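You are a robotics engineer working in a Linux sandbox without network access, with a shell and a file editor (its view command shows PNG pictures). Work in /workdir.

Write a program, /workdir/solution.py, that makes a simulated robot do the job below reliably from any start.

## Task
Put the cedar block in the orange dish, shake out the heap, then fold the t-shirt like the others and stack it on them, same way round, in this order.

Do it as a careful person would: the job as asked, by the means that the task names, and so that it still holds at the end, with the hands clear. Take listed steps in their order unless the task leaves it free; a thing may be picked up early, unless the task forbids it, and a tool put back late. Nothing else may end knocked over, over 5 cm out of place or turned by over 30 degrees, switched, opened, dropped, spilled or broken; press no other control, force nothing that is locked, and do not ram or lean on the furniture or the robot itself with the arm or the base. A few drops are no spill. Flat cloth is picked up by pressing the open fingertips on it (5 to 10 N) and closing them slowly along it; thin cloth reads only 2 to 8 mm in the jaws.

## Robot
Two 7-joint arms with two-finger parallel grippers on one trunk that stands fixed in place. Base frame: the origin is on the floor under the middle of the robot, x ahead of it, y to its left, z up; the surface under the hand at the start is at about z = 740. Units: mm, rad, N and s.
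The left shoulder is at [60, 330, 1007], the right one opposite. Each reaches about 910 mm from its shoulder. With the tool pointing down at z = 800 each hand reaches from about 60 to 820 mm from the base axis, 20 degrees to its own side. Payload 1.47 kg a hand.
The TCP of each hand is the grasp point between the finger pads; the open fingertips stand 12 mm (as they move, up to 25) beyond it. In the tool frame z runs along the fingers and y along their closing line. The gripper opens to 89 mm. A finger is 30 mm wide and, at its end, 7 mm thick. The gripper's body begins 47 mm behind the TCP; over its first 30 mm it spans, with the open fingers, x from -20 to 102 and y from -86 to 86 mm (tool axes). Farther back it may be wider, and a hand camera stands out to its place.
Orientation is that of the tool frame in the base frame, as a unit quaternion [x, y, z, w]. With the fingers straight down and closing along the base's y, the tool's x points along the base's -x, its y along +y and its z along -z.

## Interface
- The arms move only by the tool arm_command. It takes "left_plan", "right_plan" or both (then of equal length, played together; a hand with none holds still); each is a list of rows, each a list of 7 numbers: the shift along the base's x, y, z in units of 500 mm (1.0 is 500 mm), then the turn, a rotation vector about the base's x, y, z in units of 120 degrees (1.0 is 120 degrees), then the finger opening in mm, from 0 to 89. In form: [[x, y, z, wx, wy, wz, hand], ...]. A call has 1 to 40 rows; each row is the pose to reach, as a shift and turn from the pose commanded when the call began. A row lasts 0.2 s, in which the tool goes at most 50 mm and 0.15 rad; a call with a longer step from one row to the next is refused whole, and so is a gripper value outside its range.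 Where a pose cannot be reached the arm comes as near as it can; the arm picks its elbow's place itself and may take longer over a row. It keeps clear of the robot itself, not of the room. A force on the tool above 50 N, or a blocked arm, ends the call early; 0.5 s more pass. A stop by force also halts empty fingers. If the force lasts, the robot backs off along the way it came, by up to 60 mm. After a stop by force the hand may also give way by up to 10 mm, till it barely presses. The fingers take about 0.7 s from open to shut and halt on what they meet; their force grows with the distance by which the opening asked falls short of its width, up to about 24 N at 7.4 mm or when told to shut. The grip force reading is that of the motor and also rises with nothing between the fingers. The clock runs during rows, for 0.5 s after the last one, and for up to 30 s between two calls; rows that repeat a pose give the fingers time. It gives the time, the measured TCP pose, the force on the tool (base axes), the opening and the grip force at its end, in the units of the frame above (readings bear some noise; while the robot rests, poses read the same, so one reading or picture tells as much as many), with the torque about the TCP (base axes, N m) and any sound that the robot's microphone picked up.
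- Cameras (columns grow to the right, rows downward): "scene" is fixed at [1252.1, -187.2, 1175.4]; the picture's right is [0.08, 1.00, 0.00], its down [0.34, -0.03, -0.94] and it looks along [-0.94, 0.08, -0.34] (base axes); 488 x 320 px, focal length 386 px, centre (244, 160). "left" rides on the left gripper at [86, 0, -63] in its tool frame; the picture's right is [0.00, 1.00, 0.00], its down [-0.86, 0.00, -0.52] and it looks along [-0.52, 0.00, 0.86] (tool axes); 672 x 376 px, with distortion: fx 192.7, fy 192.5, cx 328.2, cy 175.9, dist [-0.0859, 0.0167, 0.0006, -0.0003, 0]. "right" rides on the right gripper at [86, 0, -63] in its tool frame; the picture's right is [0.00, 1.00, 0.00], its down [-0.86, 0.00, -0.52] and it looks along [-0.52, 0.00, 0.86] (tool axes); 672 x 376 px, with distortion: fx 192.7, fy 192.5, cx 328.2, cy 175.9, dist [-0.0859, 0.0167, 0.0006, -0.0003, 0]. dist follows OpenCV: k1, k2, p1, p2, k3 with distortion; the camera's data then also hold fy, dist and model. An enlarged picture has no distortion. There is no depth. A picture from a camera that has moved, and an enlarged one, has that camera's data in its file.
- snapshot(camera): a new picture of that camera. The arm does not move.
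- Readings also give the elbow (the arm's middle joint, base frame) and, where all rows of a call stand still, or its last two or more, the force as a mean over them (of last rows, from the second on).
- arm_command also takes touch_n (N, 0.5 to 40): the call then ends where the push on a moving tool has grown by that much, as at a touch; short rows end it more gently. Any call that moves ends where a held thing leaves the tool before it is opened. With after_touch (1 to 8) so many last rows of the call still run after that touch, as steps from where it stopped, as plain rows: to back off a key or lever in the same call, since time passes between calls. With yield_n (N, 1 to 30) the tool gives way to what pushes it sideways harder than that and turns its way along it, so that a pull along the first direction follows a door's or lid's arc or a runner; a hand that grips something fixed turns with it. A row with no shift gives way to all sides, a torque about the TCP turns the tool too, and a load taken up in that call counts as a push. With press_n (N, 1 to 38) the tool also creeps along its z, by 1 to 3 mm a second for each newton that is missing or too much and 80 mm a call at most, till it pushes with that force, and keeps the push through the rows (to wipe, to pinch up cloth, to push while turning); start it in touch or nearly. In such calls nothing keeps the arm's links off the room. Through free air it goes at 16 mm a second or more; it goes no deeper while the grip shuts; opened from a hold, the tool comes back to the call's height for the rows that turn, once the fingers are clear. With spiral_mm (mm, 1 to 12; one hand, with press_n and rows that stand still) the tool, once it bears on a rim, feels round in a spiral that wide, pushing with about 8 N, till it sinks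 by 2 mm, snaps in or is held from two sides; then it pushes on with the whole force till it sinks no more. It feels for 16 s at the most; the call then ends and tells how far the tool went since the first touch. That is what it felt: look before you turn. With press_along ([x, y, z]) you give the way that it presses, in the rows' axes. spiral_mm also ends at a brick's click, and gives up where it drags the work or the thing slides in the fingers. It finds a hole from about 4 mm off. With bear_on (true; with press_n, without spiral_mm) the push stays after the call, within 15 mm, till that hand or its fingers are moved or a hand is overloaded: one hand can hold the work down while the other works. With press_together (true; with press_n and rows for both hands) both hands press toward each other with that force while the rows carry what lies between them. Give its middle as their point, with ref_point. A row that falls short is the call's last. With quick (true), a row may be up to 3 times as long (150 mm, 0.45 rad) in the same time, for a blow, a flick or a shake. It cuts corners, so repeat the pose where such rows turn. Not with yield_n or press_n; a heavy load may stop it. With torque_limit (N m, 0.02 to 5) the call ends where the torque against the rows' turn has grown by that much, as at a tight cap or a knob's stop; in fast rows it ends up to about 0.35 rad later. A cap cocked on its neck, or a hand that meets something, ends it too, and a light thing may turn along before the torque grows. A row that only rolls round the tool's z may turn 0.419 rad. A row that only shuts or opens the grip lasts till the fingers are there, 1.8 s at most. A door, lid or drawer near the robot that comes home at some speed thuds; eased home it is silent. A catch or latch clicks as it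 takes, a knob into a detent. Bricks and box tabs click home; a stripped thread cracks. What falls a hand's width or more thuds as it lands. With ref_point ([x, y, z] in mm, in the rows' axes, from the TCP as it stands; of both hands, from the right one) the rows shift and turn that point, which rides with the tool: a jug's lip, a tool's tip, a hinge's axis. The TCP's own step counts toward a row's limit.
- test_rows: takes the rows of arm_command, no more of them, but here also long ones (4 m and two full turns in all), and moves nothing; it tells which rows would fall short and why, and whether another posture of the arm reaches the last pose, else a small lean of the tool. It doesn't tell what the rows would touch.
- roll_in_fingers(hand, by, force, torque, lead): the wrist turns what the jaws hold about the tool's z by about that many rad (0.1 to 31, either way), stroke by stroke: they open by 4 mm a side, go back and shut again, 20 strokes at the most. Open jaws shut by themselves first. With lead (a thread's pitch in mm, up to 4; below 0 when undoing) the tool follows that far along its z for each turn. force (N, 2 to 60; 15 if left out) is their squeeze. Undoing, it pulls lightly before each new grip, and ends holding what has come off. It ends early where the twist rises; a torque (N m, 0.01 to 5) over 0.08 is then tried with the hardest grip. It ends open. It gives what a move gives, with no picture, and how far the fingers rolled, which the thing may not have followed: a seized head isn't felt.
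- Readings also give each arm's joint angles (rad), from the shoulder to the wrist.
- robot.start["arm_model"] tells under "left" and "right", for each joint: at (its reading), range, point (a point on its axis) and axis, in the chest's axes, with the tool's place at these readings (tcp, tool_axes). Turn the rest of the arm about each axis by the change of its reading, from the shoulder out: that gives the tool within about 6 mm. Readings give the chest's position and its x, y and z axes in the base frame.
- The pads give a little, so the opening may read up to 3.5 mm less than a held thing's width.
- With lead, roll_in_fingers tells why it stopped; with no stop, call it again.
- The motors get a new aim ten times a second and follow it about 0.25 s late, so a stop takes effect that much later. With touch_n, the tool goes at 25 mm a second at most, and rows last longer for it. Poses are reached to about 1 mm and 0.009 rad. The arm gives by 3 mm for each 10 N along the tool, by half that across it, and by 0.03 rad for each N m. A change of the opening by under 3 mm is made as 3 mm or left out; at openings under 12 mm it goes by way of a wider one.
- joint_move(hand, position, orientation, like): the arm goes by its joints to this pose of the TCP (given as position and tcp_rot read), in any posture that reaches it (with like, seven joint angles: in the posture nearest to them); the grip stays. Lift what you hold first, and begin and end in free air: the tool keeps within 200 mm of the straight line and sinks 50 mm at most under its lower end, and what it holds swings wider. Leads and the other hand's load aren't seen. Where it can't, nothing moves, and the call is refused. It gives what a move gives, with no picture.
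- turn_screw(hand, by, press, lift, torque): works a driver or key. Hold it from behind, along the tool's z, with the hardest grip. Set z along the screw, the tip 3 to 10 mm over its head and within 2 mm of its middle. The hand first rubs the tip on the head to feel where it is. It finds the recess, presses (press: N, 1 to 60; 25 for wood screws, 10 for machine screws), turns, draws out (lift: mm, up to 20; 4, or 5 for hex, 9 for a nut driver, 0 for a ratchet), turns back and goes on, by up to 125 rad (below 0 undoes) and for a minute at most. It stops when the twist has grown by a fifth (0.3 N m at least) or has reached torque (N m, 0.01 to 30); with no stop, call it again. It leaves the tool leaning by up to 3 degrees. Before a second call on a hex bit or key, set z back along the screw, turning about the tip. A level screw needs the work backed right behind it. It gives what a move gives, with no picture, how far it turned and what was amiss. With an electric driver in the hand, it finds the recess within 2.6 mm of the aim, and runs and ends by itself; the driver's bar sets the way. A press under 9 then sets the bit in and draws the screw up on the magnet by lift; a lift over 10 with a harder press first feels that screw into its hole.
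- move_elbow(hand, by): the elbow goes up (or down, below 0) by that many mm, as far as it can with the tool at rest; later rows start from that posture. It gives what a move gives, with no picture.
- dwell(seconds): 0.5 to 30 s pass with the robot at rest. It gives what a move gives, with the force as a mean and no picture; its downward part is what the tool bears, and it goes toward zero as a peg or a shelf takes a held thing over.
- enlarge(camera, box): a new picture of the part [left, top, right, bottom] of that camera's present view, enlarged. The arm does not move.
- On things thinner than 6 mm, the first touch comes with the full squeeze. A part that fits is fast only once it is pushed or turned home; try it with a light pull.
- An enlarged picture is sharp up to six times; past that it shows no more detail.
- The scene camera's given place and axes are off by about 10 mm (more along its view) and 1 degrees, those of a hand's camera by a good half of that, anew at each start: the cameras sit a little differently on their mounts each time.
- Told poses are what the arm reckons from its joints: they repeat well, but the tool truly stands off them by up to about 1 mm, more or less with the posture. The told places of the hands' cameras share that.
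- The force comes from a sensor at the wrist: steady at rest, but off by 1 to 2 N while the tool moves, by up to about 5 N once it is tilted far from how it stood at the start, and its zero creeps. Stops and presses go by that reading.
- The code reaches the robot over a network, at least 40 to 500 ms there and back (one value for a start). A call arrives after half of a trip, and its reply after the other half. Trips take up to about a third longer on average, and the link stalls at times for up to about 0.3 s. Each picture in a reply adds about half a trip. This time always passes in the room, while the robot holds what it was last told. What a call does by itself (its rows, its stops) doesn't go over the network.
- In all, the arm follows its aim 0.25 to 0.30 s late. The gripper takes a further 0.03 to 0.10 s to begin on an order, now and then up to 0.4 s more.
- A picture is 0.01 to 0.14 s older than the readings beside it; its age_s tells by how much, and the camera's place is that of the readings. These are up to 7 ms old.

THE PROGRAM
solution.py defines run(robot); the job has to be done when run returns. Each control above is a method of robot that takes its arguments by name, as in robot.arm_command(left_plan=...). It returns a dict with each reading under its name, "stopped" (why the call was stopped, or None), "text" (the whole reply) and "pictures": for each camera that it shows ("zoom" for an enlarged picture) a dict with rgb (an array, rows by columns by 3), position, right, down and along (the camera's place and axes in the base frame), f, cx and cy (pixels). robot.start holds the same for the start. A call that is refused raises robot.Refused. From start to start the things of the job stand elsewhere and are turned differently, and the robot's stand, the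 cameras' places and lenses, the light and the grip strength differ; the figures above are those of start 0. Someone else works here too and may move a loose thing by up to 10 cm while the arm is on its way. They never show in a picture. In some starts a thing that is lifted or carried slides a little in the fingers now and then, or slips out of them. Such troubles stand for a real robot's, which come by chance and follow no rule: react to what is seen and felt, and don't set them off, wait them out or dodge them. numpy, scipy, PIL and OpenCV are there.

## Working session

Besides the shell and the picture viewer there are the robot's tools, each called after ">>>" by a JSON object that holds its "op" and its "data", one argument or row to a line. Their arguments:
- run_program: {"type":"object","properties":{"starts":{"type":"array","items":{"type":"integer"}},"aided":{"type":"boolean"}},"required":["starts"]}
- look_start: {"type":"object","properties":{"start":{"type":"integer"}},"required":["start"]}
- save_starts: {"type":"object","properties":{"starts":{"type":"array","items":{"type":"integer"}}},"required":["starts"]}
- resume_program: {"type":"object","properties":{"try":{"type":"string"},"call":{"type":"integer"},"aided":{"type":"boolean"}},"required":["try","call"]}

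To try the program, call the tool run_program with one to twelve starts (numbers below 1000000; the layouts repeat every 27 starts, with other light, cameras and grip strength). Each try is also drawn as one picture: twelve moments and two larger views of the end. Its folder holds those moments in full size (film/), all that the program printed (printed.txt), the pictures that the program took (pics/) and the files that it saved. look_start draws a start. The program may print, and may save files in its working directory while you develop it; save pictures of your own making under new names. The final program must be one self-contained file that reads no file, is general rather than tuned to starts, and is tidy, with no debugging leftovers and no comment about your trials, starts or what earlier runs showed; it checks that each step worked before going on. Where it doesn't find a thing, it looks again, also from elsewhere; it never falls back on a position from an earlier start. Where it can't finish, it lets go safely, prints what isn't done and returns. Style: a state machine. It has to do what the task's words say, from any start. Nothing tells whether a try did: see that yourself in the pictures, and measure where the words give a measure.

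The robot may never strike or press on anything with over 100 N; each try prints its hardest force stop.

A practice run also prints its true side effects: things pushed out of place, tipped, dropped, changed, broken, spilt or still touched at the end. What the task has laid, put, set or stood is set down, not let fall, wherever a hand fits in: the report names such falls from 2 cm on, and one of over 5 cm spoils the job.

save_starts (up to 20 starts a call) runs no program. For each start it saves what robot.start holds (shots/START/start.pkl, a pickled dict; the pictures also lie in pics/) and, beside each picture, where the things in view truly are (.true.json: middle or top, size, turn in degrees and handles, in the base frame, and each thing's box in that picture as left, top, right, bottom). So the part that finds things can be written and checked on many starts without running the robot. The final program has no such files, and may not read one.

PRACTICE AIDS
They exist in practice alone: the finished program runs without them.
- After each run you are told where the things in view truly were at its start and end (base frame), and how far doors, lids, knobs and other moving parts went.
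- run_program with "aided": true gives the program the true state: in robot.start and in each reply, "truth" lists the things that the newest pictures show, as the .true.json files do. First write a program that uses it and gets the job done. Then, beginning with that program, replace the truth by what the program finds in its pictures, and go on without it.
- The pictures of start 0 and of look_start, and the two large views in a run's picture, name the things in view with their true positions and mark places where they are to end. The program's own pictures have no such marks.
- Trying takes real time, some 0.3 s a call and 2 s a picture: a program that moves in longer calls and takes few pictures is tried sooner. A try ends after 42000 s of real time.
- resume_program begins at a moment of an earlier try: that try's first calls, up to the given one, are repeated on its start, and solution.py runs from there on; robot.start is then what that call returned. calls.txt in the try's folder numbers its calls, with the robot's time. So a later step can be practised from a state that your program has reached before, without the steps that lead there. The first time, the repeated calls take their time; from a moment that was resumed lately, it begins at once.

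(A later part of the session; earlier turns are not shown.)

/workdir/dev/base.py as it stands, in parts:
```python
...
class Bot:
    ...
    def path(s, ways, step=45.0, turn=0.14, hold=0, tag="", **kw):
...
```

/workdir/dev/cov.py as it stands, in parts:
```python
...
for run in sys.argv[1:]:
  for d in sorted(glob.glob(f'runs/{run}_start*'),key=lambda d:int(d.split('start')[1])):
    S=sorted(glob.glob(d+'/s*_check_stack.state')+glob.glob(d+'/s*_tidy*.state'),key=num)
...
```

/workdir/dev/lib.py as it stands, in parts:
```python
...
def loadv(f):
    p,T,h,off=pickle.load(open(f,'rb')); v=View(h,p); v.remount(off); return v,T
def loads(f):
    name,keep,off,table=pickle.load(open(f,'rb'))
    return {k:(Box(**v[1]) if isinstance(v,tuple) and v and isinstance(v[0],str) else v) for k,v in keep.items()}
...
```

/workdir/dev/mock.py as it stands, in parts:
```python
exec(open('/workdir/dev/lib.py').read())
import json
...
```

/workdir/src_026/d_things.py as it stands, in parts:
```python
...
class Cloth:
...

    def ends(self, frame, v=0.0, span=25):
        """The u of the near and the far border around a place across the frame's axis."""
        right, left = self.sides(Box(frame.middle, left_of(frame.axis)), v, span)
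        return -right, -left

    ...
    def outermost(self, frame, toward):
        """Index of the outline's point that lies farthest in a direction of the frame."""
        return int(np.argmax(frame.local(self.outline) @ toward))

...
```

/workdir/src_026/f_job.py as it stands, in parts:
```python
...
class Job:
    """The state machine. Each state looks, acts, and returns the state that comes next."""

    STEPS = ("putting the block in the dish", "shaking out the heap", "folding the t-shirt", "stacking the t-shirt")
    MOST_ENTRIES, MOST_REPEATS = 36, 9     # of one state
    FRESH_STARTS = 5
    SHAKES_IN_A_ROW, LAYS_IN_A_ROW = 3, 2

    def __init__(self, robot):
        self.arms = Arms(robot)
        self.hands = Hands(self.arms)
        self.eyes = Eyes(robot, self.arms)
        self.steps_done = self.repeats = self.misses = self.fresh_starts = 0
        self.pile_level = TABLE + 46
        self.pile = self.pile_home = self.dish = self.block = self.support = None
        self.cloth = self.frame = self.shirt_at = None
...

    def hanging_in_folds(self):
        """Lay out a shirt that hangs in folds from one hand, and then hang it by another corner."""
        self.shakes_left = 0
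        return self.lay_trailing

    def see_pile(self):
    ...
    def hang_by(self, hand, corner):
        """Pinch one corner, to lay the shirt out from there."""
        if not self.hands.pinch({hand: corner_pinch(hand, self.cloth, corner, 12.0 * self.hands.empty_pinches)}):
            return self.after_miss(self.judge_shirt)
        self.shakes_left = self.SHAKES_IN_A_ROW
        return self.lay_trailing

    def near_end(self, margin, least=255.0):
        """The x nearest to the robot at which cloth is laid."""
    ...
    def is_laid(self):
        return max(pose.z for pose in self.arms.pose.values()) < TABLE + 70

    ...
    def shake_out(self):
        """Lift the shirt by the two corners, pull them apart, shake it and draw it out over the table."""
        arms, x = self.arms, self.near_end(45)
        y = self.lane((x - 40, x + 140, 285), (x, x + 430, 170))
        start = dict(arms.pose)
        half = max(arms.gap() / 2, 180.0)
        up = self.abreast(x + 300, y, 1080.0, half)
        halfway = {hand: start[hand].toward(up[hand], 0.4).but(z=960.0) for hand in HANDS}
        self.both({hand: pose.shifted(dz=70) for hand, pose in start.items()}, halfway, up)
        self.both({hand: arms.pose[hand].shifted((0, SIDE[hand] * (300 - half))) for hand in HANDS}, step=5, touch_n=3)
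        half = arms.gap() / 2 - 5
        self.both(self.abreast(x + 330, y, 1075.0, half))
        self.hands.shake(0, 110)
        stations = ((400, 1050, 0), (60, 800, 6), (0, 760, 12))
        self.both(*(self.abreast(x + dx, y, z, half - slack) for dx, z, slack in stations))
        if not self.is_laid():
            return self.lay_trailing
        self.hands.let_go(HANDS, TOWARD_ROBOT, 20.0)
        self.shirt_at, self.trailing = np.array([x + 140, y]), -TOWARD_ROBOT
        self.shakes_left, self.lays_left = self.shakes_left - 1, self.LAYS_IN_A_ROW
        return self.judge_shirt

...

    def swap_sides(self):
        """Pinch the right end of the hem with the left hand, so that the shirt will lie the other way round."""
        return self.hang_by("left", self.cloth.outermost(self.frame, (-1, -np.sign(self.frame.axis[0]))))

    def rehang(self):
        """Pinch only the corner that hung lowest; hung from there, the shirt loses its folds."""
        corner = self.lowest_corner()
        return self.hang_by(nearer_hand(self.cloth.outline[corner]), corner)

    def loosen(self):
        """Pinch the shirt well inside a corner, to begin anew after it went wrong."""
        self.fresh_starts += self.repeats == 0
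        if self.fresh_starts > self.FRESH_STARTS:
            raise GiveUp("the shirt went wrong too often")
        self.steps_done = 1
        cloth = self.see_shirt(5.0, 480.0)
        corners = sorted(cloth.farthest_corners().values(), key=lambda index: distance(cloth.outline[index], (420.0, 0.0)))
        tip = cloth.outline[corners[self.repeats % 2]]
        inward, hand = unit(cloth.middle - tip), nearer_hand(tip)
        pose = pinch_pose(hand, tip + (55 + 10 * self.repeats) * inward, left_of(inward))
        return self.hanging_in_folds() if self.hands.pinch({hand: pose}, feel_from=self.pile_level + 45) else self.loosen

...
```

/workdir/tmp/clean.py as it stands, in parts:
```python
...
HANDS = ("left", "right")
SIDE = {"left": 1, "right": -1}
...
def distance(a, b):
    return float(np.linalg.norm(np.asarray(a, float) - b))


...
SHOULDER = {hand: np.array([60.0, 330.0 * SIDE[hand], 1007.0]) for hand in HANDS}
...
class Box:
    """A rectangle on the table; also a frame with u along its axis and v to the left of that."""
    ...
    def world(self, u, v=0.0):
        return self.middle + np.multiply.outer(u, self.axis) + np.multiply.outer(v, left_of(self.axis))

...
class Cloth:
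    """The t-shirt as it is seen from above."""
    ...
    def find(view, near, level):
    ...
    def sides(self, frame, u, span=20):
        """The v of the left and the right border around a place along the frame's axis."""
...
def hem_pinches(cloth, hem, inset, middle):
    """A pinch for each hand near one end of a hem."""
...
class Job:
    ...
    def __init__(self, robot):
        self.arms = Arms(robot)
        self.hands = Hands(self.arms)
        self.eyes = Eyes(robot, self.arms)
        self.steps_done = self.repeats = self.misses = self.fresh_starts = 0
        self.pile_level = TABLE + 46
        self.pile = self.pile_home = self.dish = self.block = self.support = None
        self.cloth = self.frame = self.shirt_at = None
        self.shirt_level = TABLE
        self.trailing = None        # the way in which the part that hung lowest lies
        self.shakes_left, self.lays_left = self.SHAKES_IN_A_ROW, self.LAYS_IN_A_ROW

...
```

```bash
cd /workdir && cat dev/lib.py | head -60; PAT=judge,spread,fold_sides SKIP=12 N=14 COLS=7 SC=2.3 R=295 python3 dev/seq.py 026 157
```

```text
import sys,glob,pickle,time,os
os.system('cd /workdir; cat src/a_head.py src/b_arms.py src/c_vision.py src/d_things.py src/e_hands.py src/f_job.py > tmp/clean.py')
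exec(compile(open('/workdir/tmp/clean.py').read(),'/workdir/tmp/clean.py','exec'))
np.set_printoptions(precision=1,suppress=True,linewidth=200)
def load(d,n,h=None):
    p,T=pickle.load(open(f'{d}/{n}.pkl','rb')); return View(h or n[:-1],p),T
def loadv(f):
    p,T,h,off=pickle.load(open(f,'rb')); v=View(h,p); v.remount(off); return v,T
def loads(f):
    name,keep,off,table=pickle.load(open(f,'rb'))
    return {k:(Box(**v[1]) if isinstance(v,tuple) and v and isinstance(v[0],str) else v) for k,v in keep.items()}
def thing(T,k): return ([t for t in T or [] if k in t['name']]+[None])[0]
exec(open('/workdir/dev/t_v.py').read().split('\n',1)[1])
```

View /workdir/tmp/m.png

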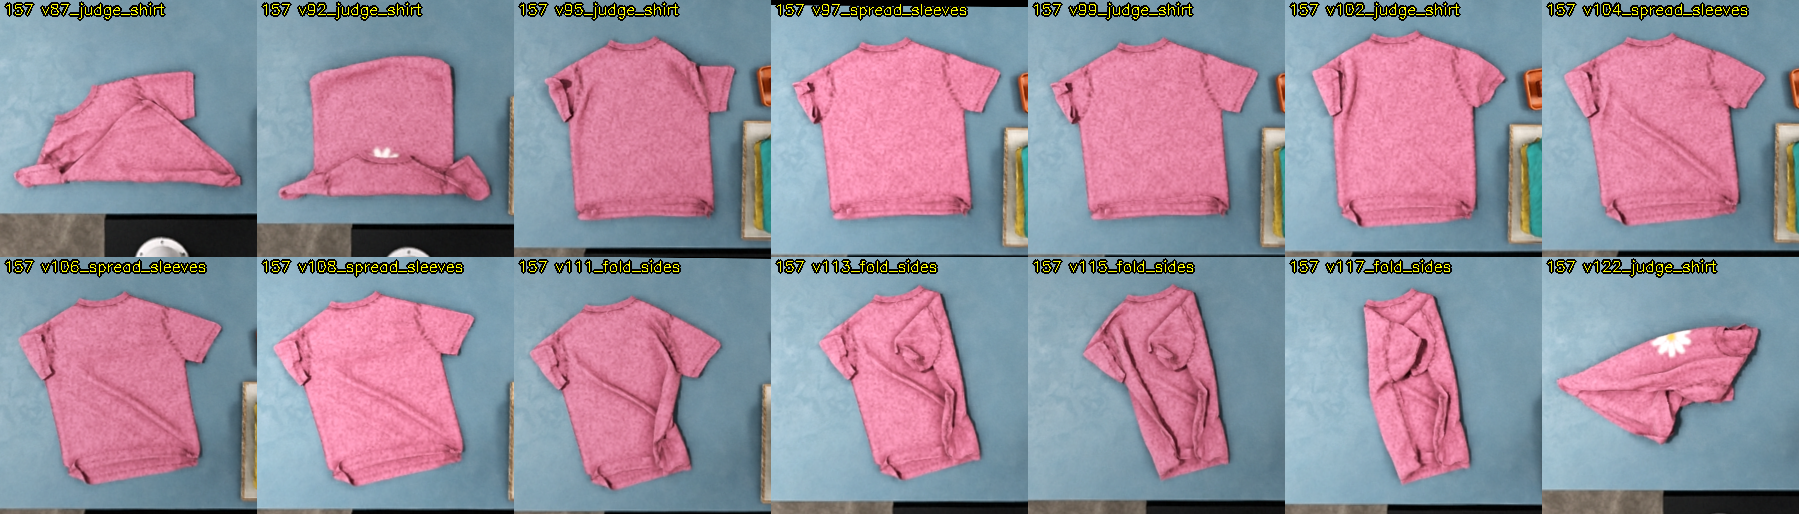

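```bash
cd /workdir && for s in 148 155; do echo "--- $s"; awk '/== lay_flat/{c++} c==1{print} /== take_heap/&&c==1{exit}' runs/026_start$s/log.txt | cut -c1-300 | head -16; done;  PAT=judge N=14 COLS=7 SC=2.5 R=320 python3 dev/seq.py 026 148 155
```

```text
--- 148
== lay_flat t=102.1 R1187 calls=58
  t=103.7 R1190 l[333,0,1194,180,14,0,89] w88.4 F[0,0,0] J[-0.4,-0.5,1.0] 
  t=106.1 R1196 l[333,0,1193,180,14,0,89] w88.4 F[0,0,0] J[0.9,-0.2,0.1] r[320,-540,1130,-200,0,0,89] w88.9 F[0,0,0] J[-0.6,-0.4,-0.0] 
  t=109.5 R1205 l[481,197,901,98,0,0,40] w39.6 F[0,0,0] J[0.8,-0.0,-0.5] r[520,-82,900,-82,0,0,40] w40.5 F[0,0,0] J[0.0,0.2,0.5] 
  t=111.0 R1209 l[481,198,783,98,0,0,40] w39.6 F[0,0,-1] J[0.8,0.2,-0.5] r[520,-82,783,-82,0,0,40] w40.5 F[0,0,0] J[0.1,0.4,0.4] 
  t=112.4 R1224 l[482,198,743,98,0,0,40] w39.6 F[0,0,0] J[0.8,0.3,-0.5] r[521,-82,744,-82,0,0,40] w40.5 F[0,0,0] J[0.1,0.5,0.4] 
  t=120.3 R1478 l[483,197,742,98,0,0,0] w5.5 F[0,1,6] J[0.8,0.3,-0.4] r[522,-81,743,-82,0,0,0] w2.9 F[-2,0,7] J[0.1,0.5,0.4] 
  t=124.7 R1600 l[614,140,1211,90,17,-6,0] w5.3 F[0,0,0] J[0.7,0.3,-0.5] r[614,-139,1211,-90,17,6,0] w2.9 F[0,0,0] J[0.0,0.3,0.4] 
  t=126.4 R1650 l[615,138,1207,90,16,-5,0] w5.3 F[1,-1,-2] J[0.7,0.3,-0.6] r[616,-141,1207,-91,16,5,0] w2.9 F[2,-1,-2] J[-0.0,0.3,0.5] 
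  t=128.8 R1719 l[711,140,1149,90,23,-6,0] w0.0 F[0,0,0] J[0.6,0.5,-0.6] r[710,-135,1149,-90,23,6,0] w2.9 F[0,0,0] J[0.0,0.4,0.4] stopped in row 7 (left hand): the held thing left the tool; the commanded p
== lay_trailing t=128.8 R1719 calls=67
  t=131.1 R1781 l[711,140,1150,90,23,-6,89] w88.9 F[0,0,0] J[0.6,0.5,-0.6] 
  t=133.8 R1849 l[320,539,1129,200,0,0,89] w88.4 F[0,0,0] J[0.3,-0.6,-0.6] 
  t=137.7 R1944 r[420,280,1240,-180,20,34,0] w2.9 F[0,0,-1] J[0.7,0.4,0.5] 
  t=139.8 R1999 r[420,280,1240,-180,20,34,0] w2.9 F[0,0,-1] J[0.7,0.4,0.4] 
  t=144.2 R2110 r[421,-220,752,-180,0,0,0] w2.9 F[0,0,1] J[0.2,0.1,0.1] 
--- 155
== lay_flat t=106.5 R1327 calls=58
  t=109.9 R1351 l[368,245,900,112,0,0,40] w40.0 F[0,0,0] J[-0.1,-0.5,0.3] r[437,-17,900,-68,0,0,40] w40.5 F[-1,0,0] J[0.3,0.1,0.4] 
  t=111.4 R1356 l[368,245,783,112,0,0,40] w40.0 F[0,0,0] J[-0.1,-0.2,0.4] r[437,-18,783,-68,0,0,40] w40.5 F[0,0,-1] J[0.3,0.3,0.4] 
  t=112.8 R1377 l[369,246,744,112,0,0,40] w40.0 F[0,0,1] J[-0.1,-0.0,0.4] r[438,-18,743,-68,0,0,40] w40.5 F[0,0,0] J[0.3,0.4,0.4] 
  t=115.9 R1486 l[370,245,743,112,0,0,0] w3.2 F[1,0,4] J[-0.1,-0.0,0.4] r[440,-16,742,-68,0,0,0] w3.6 F[-1,-1,8] J[0.3,0.4,0.4] 
  t=120.8 R1654 l[663,148,1213,90,23,-6,0] w3.2 F[0,0,0] J[0.0,0.3,0.4] r[662,-119,1210,-90,24,8,0] w3.2 F[0,0,-1] J[0.1,0.3,0.3] 
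  t=122.6 R1717 l[664,149,1206,90,22,-6,0] w3.2 F[2,0,-3] J[0.0,0.3,0.4] r[664,-120,1204,-90,24,8,0] w3.2 F[1,0,-3] J[0.1,0.3,0.3] 
  t=128.3 R1908 l[331,147,752,90,1,0,0] w2.7 F[0,0,0] J[0.1,-0.1,0.5] r[331,-118,751,-90,1,0,0] w3.2 F[0,0,0] J[0.2,-0.0,0.4] 
  t=131.0 R1958 l[284,148,798,90,1,0,22] w21.9 F[0,0,0] J[0.2,-0.4,0.5] r[283,-118,798,-90,0,0,22] w22.4 F[-1,0,0] J[0.4,-0.3,0.4] 
== judge_shirt t=131.0 R1958 calls=66
  t=133.6 R1966 r[320,-540,1130,-200,0,0,89] w88.7 F[0,0,0] J[-0.5,-0.4,-0.2] 
  t=136.8 R1976 l[461,15,1194,180,14,0,89] w88.4 F[0,0,0] J[-0.1,0.1,1.0] 
  view v28_judge_shirt left {'own_corners': [[445.0, -138.0, 762.0], [402.0, 173.0, 743.0], [467.0, 232.0, 743.0], [482.0, -185.0, 761.0]], 'neck': [593.0, 27.0, 742.0], 'lies_open': 0.59, 'top_z': 780.0}
== take_heap t=136.8 R1977 calls=69
```

View /workdir/tmp/m.png

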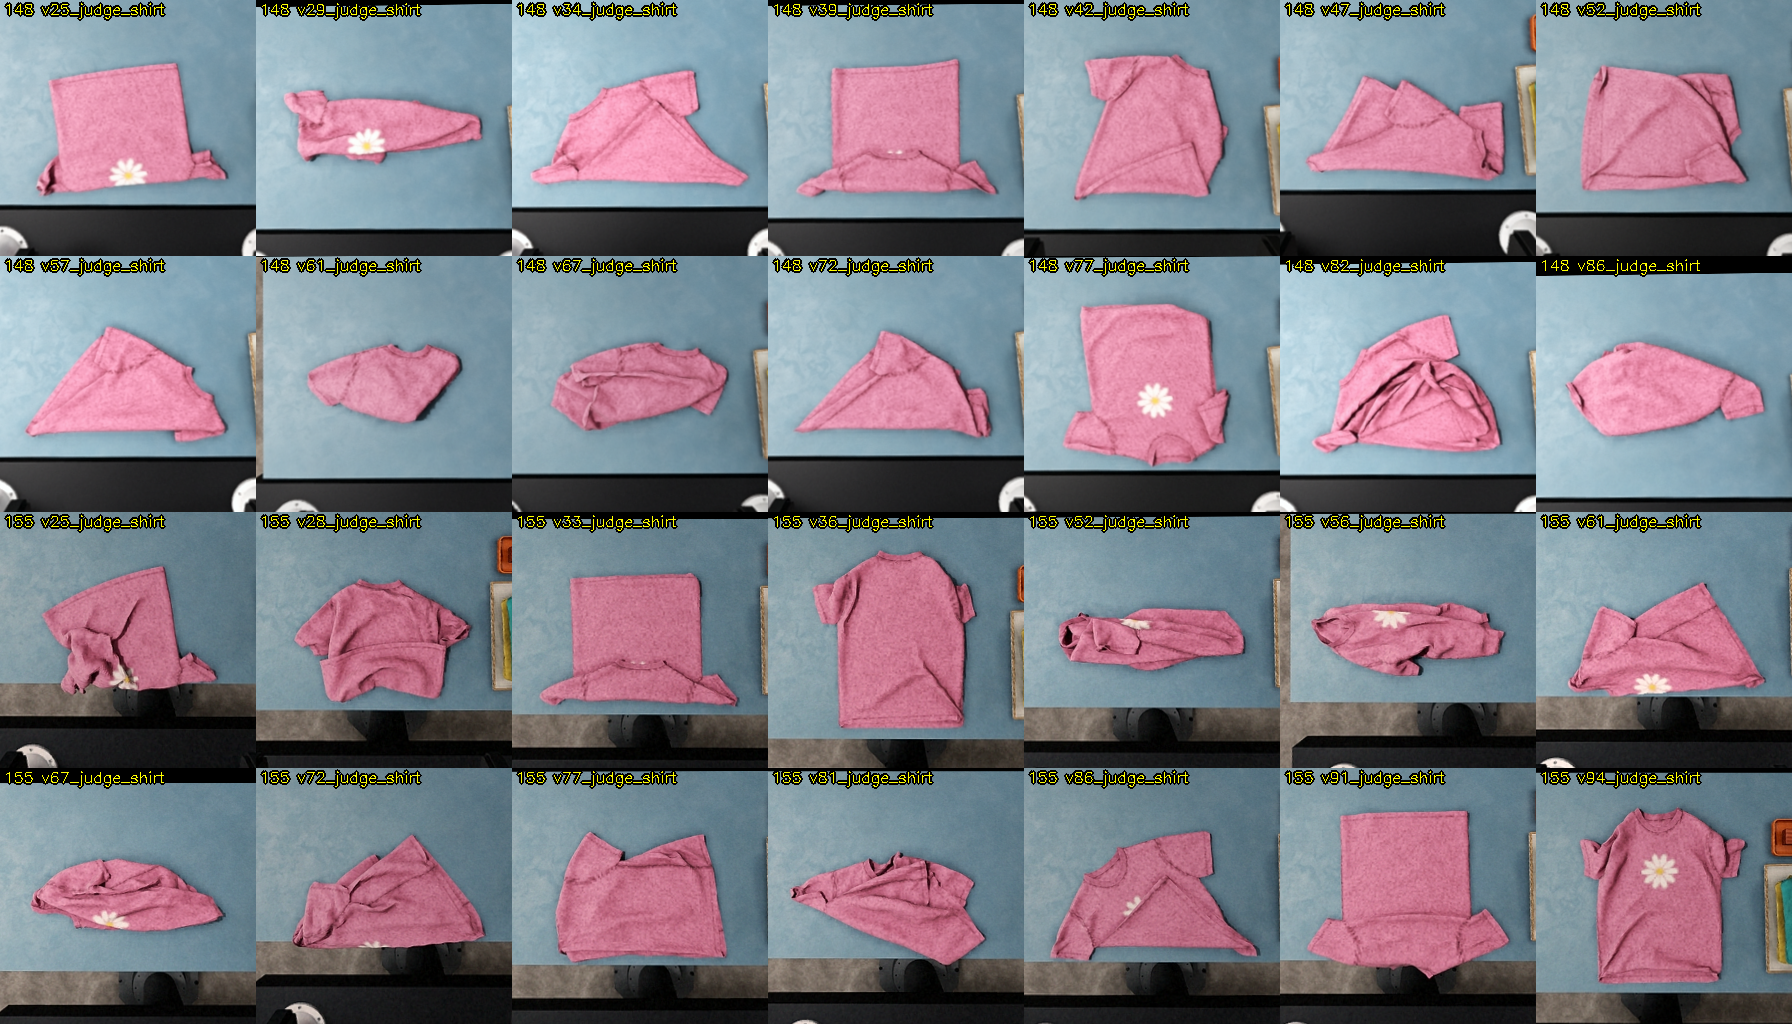

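```bash
cd /workdir && PAT=judge SKIP=1 N=21 COLS=7 SC=2.5 R=320 python3 dev/seq.py 026 152 && cp tmp/m.png tmp/m1.png; PAT=judge SKIP=1 N=14 COLS=7 SC=2.5 R=320 python3 dev/seq.py 026 156 157
```

```text
(no output)
```

View /workdir/tmp/m1.png

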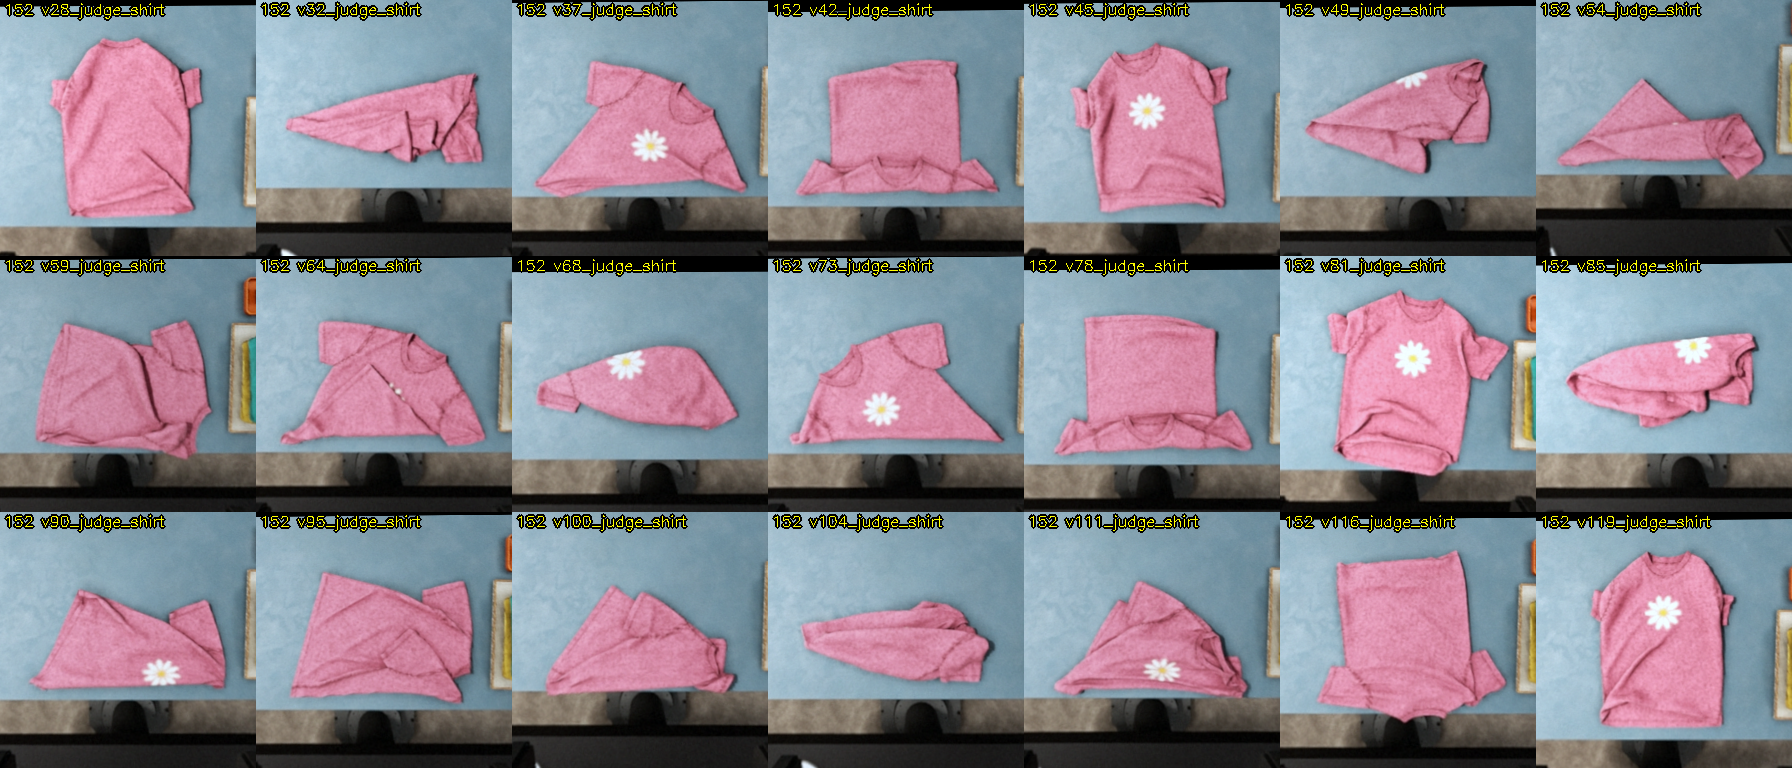

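View /workdir/tmp/m.png

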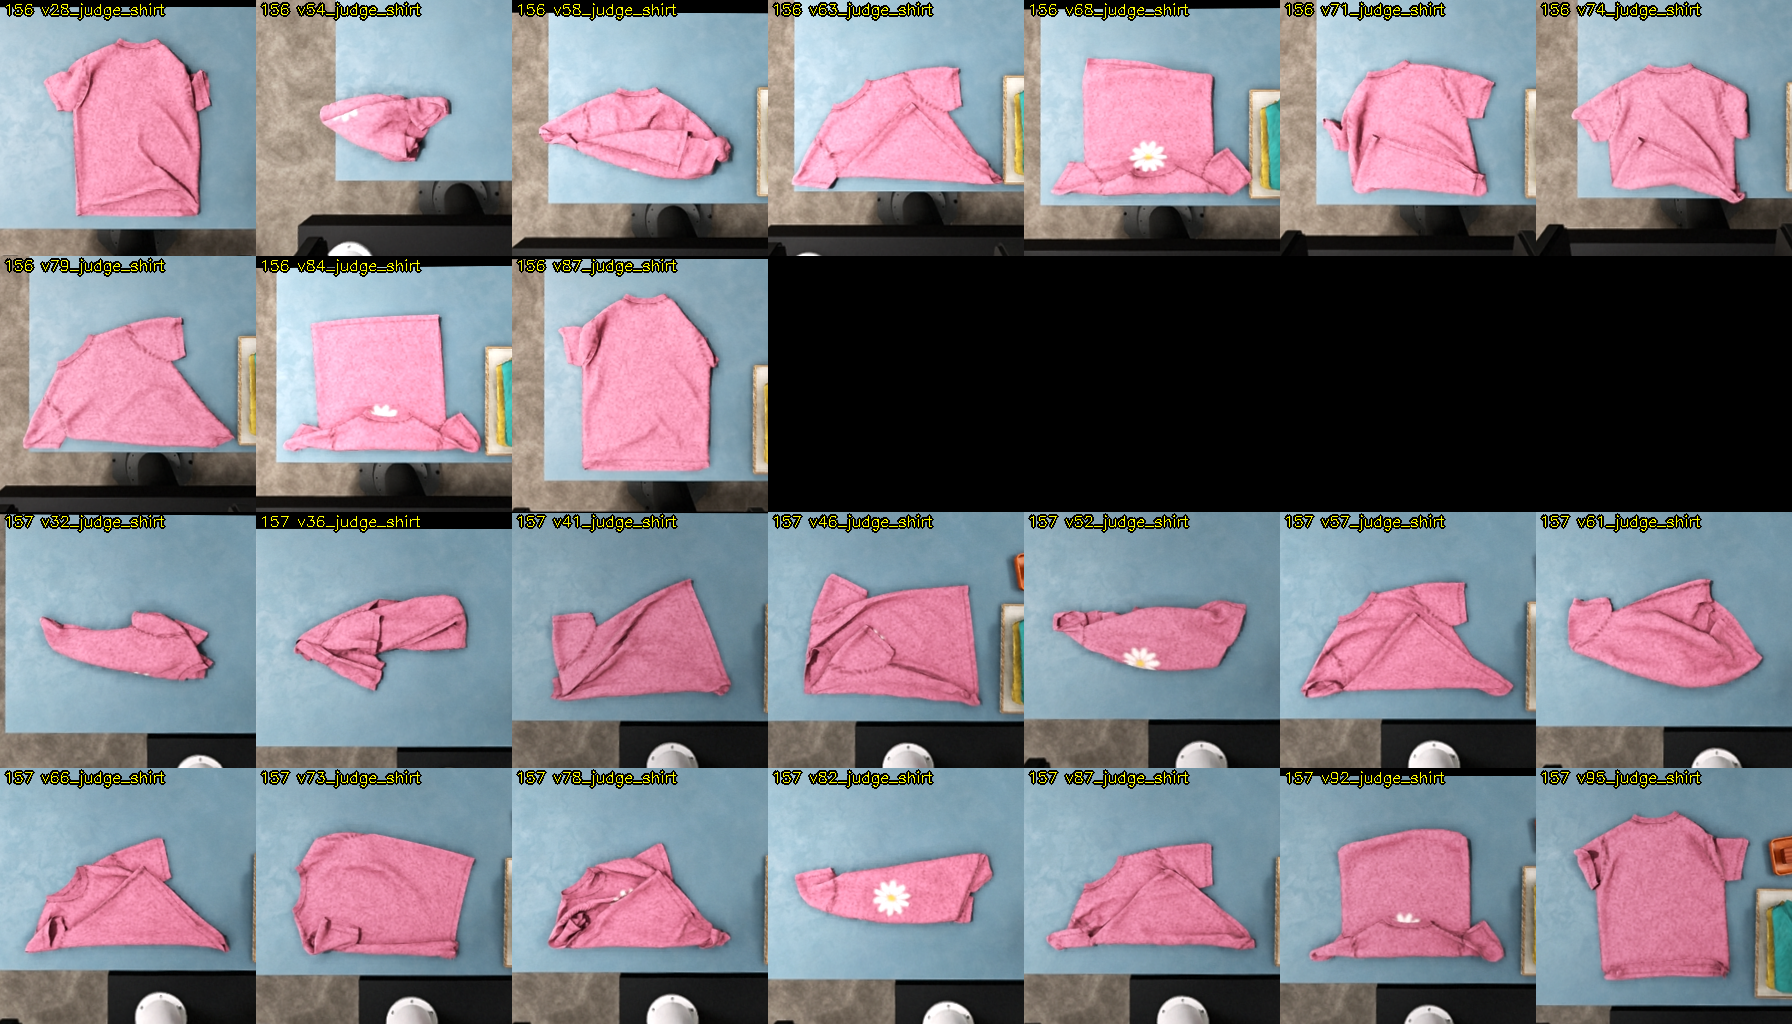

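```bash
cd /workdir && cat > dev/ends.py <<'EOF'
exec(open('/workdir/dev/lib.py').read())
import re
old=Cloth.sides
def new(self, frame, u, span=20):
    local = frame.local(self.outline)
    cuts = [local[abs(local[:, 0] - at) < 1.5, 1] for at in np.linspace(u - span, u + span, 11)]
    return np.median([(cut.max(), cut.min()) for cut in cuts if len(cut)] or [(0.0, 0.0)], axis=0)
for run in sys.argv[1:]:
  for d in sorted(glob.glob(f'runs/{run}_start*')):
    files=sorted(glob.glob(d+'/v*.pkl'),key=lambda f:int(os.path.basename(f)[1:].split('_')[0]))
    num=lambda f:int(os.path.basename(f)[1:].split('_')[0])
    for sf in sorted(glob.glob(d+'/s*_lay_flat.state')+glob.glob(d+'/s*_fold_in_half.state'),key=num):
        n=num(sf); vf=[f for f in files if num(f)<n][-1]; v,T=loadv(vf); k=loads(sf)
        cloth=Cloth.find(v,k['shirt_at'],743 if 'lay' in sf else 745)
        if cloth is None: continue
        out=[]
        for f in (old,new):
            Cloth.sides=f; frame=k['frame']
            if 'lay' in sf:
                hem=cloth.hem() or frame; P=hem_pinches(cloth,hem,18,150)
            else:
                l,r=cloth.sides(frame,35); hem=Box(frame.world(0,(l+r)/2),frame.axis,0.,l-r); P=hem_pinches(cloth,hem,22,270)
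            out.append(np.array([frame.local(P[h].xy) for h in HANDS]).ravel())
        if abs(out[0]-out[1]).max()>5: print(d[5:],os.path.basename(sf),out[0].round(),out[1].round())
EOF
python3 dev/ends.py 023 024 025 026
```

```text
024_start128 s53_fold_in_half.state [ -1.  46.   7. -82.] [ -1.  46.  -4. -82.]
025_start135 s45_fold_in_half.state [188.  67.  11. -61.] [ 33.  76.  -1. -52.]
025_start142 s82_lay_flat.state [ 110. -123.  136.  121.] [   9. -124.    6.  131.]
025_start143 s41_fold_in_half.state [165.  64.   3. -64.] [ 21.  64.   1. -64.]
026_start147 s50_fold_in_half.state [173.  73.  -3. -59.] [ 18.  73.  -3. -59.]
026_start148 s40_lay_flat.state [   3. -142.  147.  142.] [   3. -142.    4.  141.]
026_start149 s71_lay_flat.state [ 135. -144.    5.  141.] [   8. -144.    5.  141.]
026_start150 s46_fold_in_half.state [191.  72.  -5. -56.] [  4.  72.  -5. -56.]
026_start152 s79_lay_flat.state [ 146. -146.    2.  134.] [   8. -151.    2.  134.]
026_start153 s26_lay_flat.state [   6. -138.  132.  145.] [   6. -138.    8.  146.]
026_start155 s26_lay_flat.state [ 100. -136.  127.  139.] [   6. -136.    7.  140.]
026_start156 s69_lay_flat.state [ 151. -141.    7.  142.] [   6. -139.    7.  142.]
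026_start156 s72_lay_flat.state [   5.  147.   67. -146.] [   5.  141.   -2. -141.]
026_start157 s100_lay_flat.state [   7.  138.    9. -145.] [   6.  138.    9. -134.]
```

```bash
cd /workdir && python3 dev/cov.py 024 > tmp/cov_old.txt 2>&1; python3 dev/cov.py 026 >> tmp/cov_old.txt 2>&1; cat dev/jd.py | head -30; python3 - <<'EOF'
import re
p='/workdir/src/d_things.py'; s=open(p).read()
old=s[s.index('        local = frame.local(self.outline)\n        near = local[abs(local[:, 0] - u) < span, 1]'):s.index('    def ends(self')]
new='''        local = frame.local(self.outline)
        cuts = [local[abs(local[:, 0] - at) < self.top.scale, 1] for at in np.linspace(u - span, u + span, 11)]
        return np.median([(cut.max(), cut.min()) for cut in cuts if len(cut)] or [(0.0, 0.0)], axis=0)

'''
s=s.replace(old,new); open(p,'w').write(s)
p='/workdir/src/f_job.py'; s=open(p).read()
s=s.replace('''    SHAKES_IN_A_ROW, LAYS_IN_A_ROW = 3, 2
''','''    SHAKES_IN_A_ROW, LAYS_IN_A_ROW = 2, 2
''')
s=s.replace('''    def hanging_in_folds(self):
        """Lay out a shirt that hangs in folds from one hand, and then hang it by another corner."""
        self.shakes_left = 0
        return self.lay_trailing
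''','''    def hanging(self, in_folds):
        """Go on with a shirt that hangs from one hand. One that is in folds has to hang by another corner as well."""
        self.shakes_left = 0 if in_folds else self.SHAKES_IN_A_ROW
        return self.lay_trailing
''')
s=s.replace('''        self.shakes_left = self.SHAKES_IN_A_ROW
        return self.lay_trailing

    def near_end''','''        return self.hanging(in_folds=False)

    def near_end''')
s=s.replace('''        if not self.is_laid():
            return self.lay_trailing
''','''        if not self.is_laid():
            return self.hanging(in_folds=False)
''')
s=s.replace('self.hanging_in_folds()','self.hanging(in_folds=True)')
old=s[s.index('    def swap_sides(self):'):s.index('    def rehang(self):')]
new='''    def swap_sides(self):
        """Pinch a cuff with the hand from the other side, so that the shirt will lie the other way round."""
        cuffs = {hand: self.cloth.outermost(self.frame, (0.2, -SIDE[hand] * np.sign(self.frame.axis[0]))) for hand in HANDS}
        hand = min(HANDS, key=lambda hand: distance(self.cloth.outline[cuffs[hand]], SHOULDER[hand][:2]))
        return self.hang_by(hand, cuffs[hand])

'''
s=s.replace(old,new); open(p,'w').write(s)
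EOF
python3 dev/cov.py 024 > tmp/cov_new.txt 2>&1; python3 dev/cov.py 026 >> tmp/cov_new.txt 2>&1; paste -d'\n' tmp/cov_old.txt tmp/cov_new.txt | cut -c1-200; grep -n "hanging" src/f_job.py
```

```text
# what judge_shirt decides on saved views
exec(open('/workdir/dev/seq.py').read().split("if __name__")[0])
num=lambda f:int(os.path.basename(f)[1:].split('_')[0])
run=sys.argv[1]
for s in sys.argv[2:]:
    d=f'runs/{run}_start{s}'; out=[]
    for n,v,T in shirt_views(d):
        if 'judge' not in n or centre(v) is None: continue
        st=loads([f for f in sorted(glob.glob(d+'/s*.state'),key=num) if num(f)<num(n)][-1])
        job=Job.__new__(Job); vars(job).update(st); job.shakes_left=job.lays_left=1
        c=job.cloth=Cloth.find(v,centre(v),743)
        if c is None: continue
        job.see_shirt=lambda *a,**k:c
        out.append(n.split('_')[0]+':'+job.judge_shirt().__name__)
    print(s,*out)
024 110 beyond 21 inner [2, 1, 27, 31] size 227 205 out 6 collar v 12 neat True covers True
024 110 beyond 21 inner [2, 1, 27, 31] size 227 206 out 5 collar v 12 neat True covers True
024 112 beyond 14 inner [4, 18, 28, 27] size 241 197 out 6 collar v -7 neat True covers True
024 112 beyond 14 inner [4, 18, 28, 27] size 242 197 out 7 collar v -7 neat True covers True
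024 114 beyond 15 inner [31, 32, -4, -6] size 214 196 out 8 collar v 2 neat True covers False
024 114 beyond 15 inner [31, 32, -4, -6] size 214 196 out 7 collar v 2 neat True covers False
024 116 beyond 8 inner [20, 2, 27, 15] size 224 199 out 6 collar v 21 neat True covers True
024 116 beyond 8 inner [20, 2, 27, 15] size 224 200 out 6 collar v 21 neat True covers True
024 118 beyond 14 inner [12, 11, 22, 18] size 227 208 out 3 collar v 7 neat True covers True
024 118 beyond 14 inner [12, 11, 22, 18] size 228 208 out 3 collar v 7 neat True covers True
024 119 beyond 36 inner [17, 11, 11, 14] size 219 204 out 13 collar v 7 neat True covers False
024 119 beyond 36 inner [17, 11, 11, 14] size 219 205 out 13 collar v 7 neat True covers False
024 120 beyond 9 inner [17, 14, 16, 14] size 230 189 out 7 collar v 3 neat True covers True
024 120 beyond 9 inner [17, 14, 16, 14] size 230 190 out 7 collar v 3 neat True covers True
024 124 beyond 43 inner [19, 38, 10, -1] size 234 210 out 13 collar v -17 neat True covers False
024 124 beyond 43 inner [19, 38, 10, -1] size 234 210 out 13 collar v -17 neat True covers False
024 128 beyond 19 inner [13, 16, 9, 19] size 218 213 out 8 collar v -14 neat True covers True
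024 128 beyond 19 inner [13, 16, 9, 19] size 218 213 out 8 collar v -14 neat True covers True
024 129 beyond 25 inner [5, -10, 15, 30] size 228 195 out 6 collar v 12 neat True covers False
024 129 beyond 25 inner [5, -10, 15, 30] size 228 195 out 6 collar v 12 neat True covers False
024 131 beyond 14 inner [12, 5, 26, 18] size 222 194 out 13 collar v -8 neat True covers True
024 131 beyond 14 inner [12, 5, 26, 18] size 222 194 out 13 collar v -8 neat True covers True
024 134 beyond 10 inner [11, 9, 24, 23] size 225 194 out 8 collar v -1 neat True covers True
024 134 beyond 10 inner [11, 9, 24, 23] size 225 195 out 7 collar v -1 neat True covers True
026 147 beyond 12 inner [24, 17, 22, 13] size 236 199 out 10 collar v 5 neat True covers True
026 147 beyond 12 inner [24, 17, 22, 13] size 236 200 out 10 collar v 5 neat True covers True
026 149 beyond 10 inner [2, -4, 27, 28] size 226 190 out 9 collar v 6 neat True covers True
026 149 beyond 10 inner [2, -4, 27, 28] size 226 190 out 9 collar v 6 neat True covers True
026 150 beyond 13 inner [12, 9, 13, 17] size 217 197 out 5 collar v -12 neat True covers True
026 150 beyond 13 inner [12, 9, 13, 17] size 217 196 out 5 collar v -12 neat True covers True
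026 151 beyond 11 inner [9, 5, 26, 15] size 222 202 out 5 collar v 3 neat True covers True
026 151 beyond 11 inner [9, 5, 26, 15] size 222 202 out 5 collar v 3 neat True covers True
026 153 beyond 11 inner [25, 12, 23, 11] size 229 201 out 6 collar v 3 neat True covers True
026 153 beyond 11 inner [25, 12, 23, 11] size 229 202 out 6 collar v 3 neat True covers True
026 154 beyond 12 inner [23, 14, 15, 13] size 224 198 out 4 collar v 6 neat True covers True
026 154 beyond 12 inner [23, 14, 15, 13] size 224 198 out 4 collar v 6 neat True covers True
026 158 beyond 9 inner [9, 1, 25, 21] size 220 188 out 9 collar v 5 neat True covers True
026 158 beyond 9 inner [9, 1, 25, 21] size 220 189 out 8 collar v 5 neat True covers True
59:    def hanging(self, in_folds):
80:        return self.hanging(in_folds=False)
226:            return self.hanging(in_folds=False)
267:            return self.hanging(in_folds=False)
294:        return self.hanging(in_folds=True) if self.hands.pinch({hand: pose}, feel_from=self.pile_level + 45) else self.loosen
380:            return self.hanging(in_folds=True)
420:            return self.hanging(in_folds=True)
```

```bash
cd /workdir && (python3 dev/jd.py 026 147 148 149 150 151 152 153 154 155 156 157 158; python3 dev/jd.py 025 135 136 137 138 139 140 141 142 143 144 145 146) > tmp/jd_new.txt 2>&1; mv src src_new; cp -r src_026 src;  (python3 dev/jd.py 026 147 148 149 150 151 152 153 154 155 156 157 158; python3 dev/jd.py 025 135 136 137 138 139 140 141 142 143 144 145 146) > tmp/jd_old.txt 2>&1; rm -r src; mv src_new src; diff <(tr ' ' '\n' < tmp/jd_old.txt) <(tr ' ' '\n' < tmp/jd_new.txt); cat tmp/jd_new.txt
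```

```text
147 v25:lay_flat v28:spread_sleeves v33:spread_sleeves v58:take_heap v62:take_heap v67:take_heap v72:lay_flat v75:spread_sleeves
148 v25:lay_flat v29:take_heap v34:take_heap v39:lay_flat v42:take_heap v47:take_heap v52:take_heap v57:take_heap v61:take_heap v67:take_heap v72:take_heap v77:take_heap v82:take_heap v86:take_heap v91:take_heap v96:lay_flat v99:spread_sleeves
149 v27:lay_flat v30:spread_sleeves v57:lay_flat v60:take_heap v65:take_heap v70:lay_flat v73:swap_sides v77:take_heap v82:take_heap v87:lay_flat v90:spread_sleeves
150 v25:lay_flat v28:spread_sleeves v33:spread_sleeves v54:take_heap v58:take_heap v63:take_heap v68:lay_flat v71:spread_sleeves
151 v27:lay_flat v30:spread_sleeves v51:take_heap v55:take_heap v60:lay_flat v63:spread_sleeves
152 v25:lay_flat v28:spread_sleeves v32:take_heap v37:take_heap v42:lay_flat v45:swap_sides v49:take_heap v54:take_heap v59:take_heap v64:take_heap v68:take_heap v73:take_heap v78:lay_flat v81:swap_sides v85:take_heap v90:take_heap v95:take_heap v100:take_heap v104:take_heap v111:take_heap v116:lay_flat v119:swap_sides
153 v25:lay_flat v28:spread_sleeves v32:take_heap v37:take_heap v42:lay_flat v45:swap_sides v49:take_heap v54:take_heap v59:lay_flat v62:spread_sleeves
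154 v25:lay_flat v29:take_heap v34:take_heap v39:lay_flat v42:spread_sleeves
155 v25:lay_flat v28:take_heap v33:lay_flat v36:spread_sleeves v52:take_heap v56:take_heap v61:take_heap v67:take_heap v72:take_heap v77:take_heap v81:take_heap v86:take_heap v91:lay_flat v94:swap_sides v98:take_heap v103:take_heap v108:lay_flat v111:spread_sleeves
156 v25:lay_flat v28:spread_sleeves v54:take_heap v58:take_heap v63:take_heap v68:lay_flat v71:lay_flat v74:take_heap v79:take_heap v84:lay_flat v87:spread_sleeves
157 v27:lay_flat v32:take_heap v36:take_heap v41:take_heap v46:take_heap v52:take_heap v57:take_heap v61:take_heap v66:take_heap v73:take_heap v78:take_heap v82:take_heap v87:take_heap v92:lay_flat v95:spread_sleeves v99:lay_flat v102:spread_sleeves v122:take_heap
158 v25:lay_flat v30:take_heap v34:take_heap v39:take_heap v44:lay_flat v47:spread_sleeves
135 v25:lay_flat v28:spread_sleeves v53:take_heap v57:take_heap v62:lay_flat v66:take_heap v71:take_heap v76:lay_flat v80:lay_flat v84:take_heap v88:take_heap v93:take_heap
136 v25:lay_flat v28:spread_sleeves v55:loosen
137 v27:lay_flat v30:spread_sleeves v57:take_heap v61:take_heap v66:take_heap v71:lay_flat v75:take_heap v80:take_heap v84:take_heap v89:take_heap v94:lay_flat v97:lay_flat
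138 v25:lay_flat v28:spread_sleeves
139 v28:take_heap v33:take_heap v38:lay_flat v42:take_heap v47:take_heap v51:take_heap v56:take_heap v61:take_heap v66:take_heap v70:take_heap v75:take_heap v80:lay_flat
140 v25:lay_flat v29:take_heap v40:take_heap v44:take_heap v49:lay_flat v52:spread_sleeves
141 v25:lay_flat v28:spread_sleeves v46:take_heap v51:take_heap v56:take_heap v60:take_heap v64:take_heap v69:take_heap v74:lay_flat v78:take_heap v83:take_heap v87:take_heap
142 v25:lay_flat v28:spread_sleeves v51:take_heap v57:take_heap v62:take_heap v67:take_heap v71:take_heap v76:take_heap v81:take_heap v84:take_heap v89:take_heap v93:take_heap
143 v25:lay_flat v28:spread_sleeves v51:take_heap v55:take_heap v60:take_heap v65:lay_flat v68:spread_sleeves
144 v27:lay_flat v30:spread_sleeves
145 v25:lay_flat v28:spread_sleeves
146 v27:lay_flat v30:spread_sleeves
```

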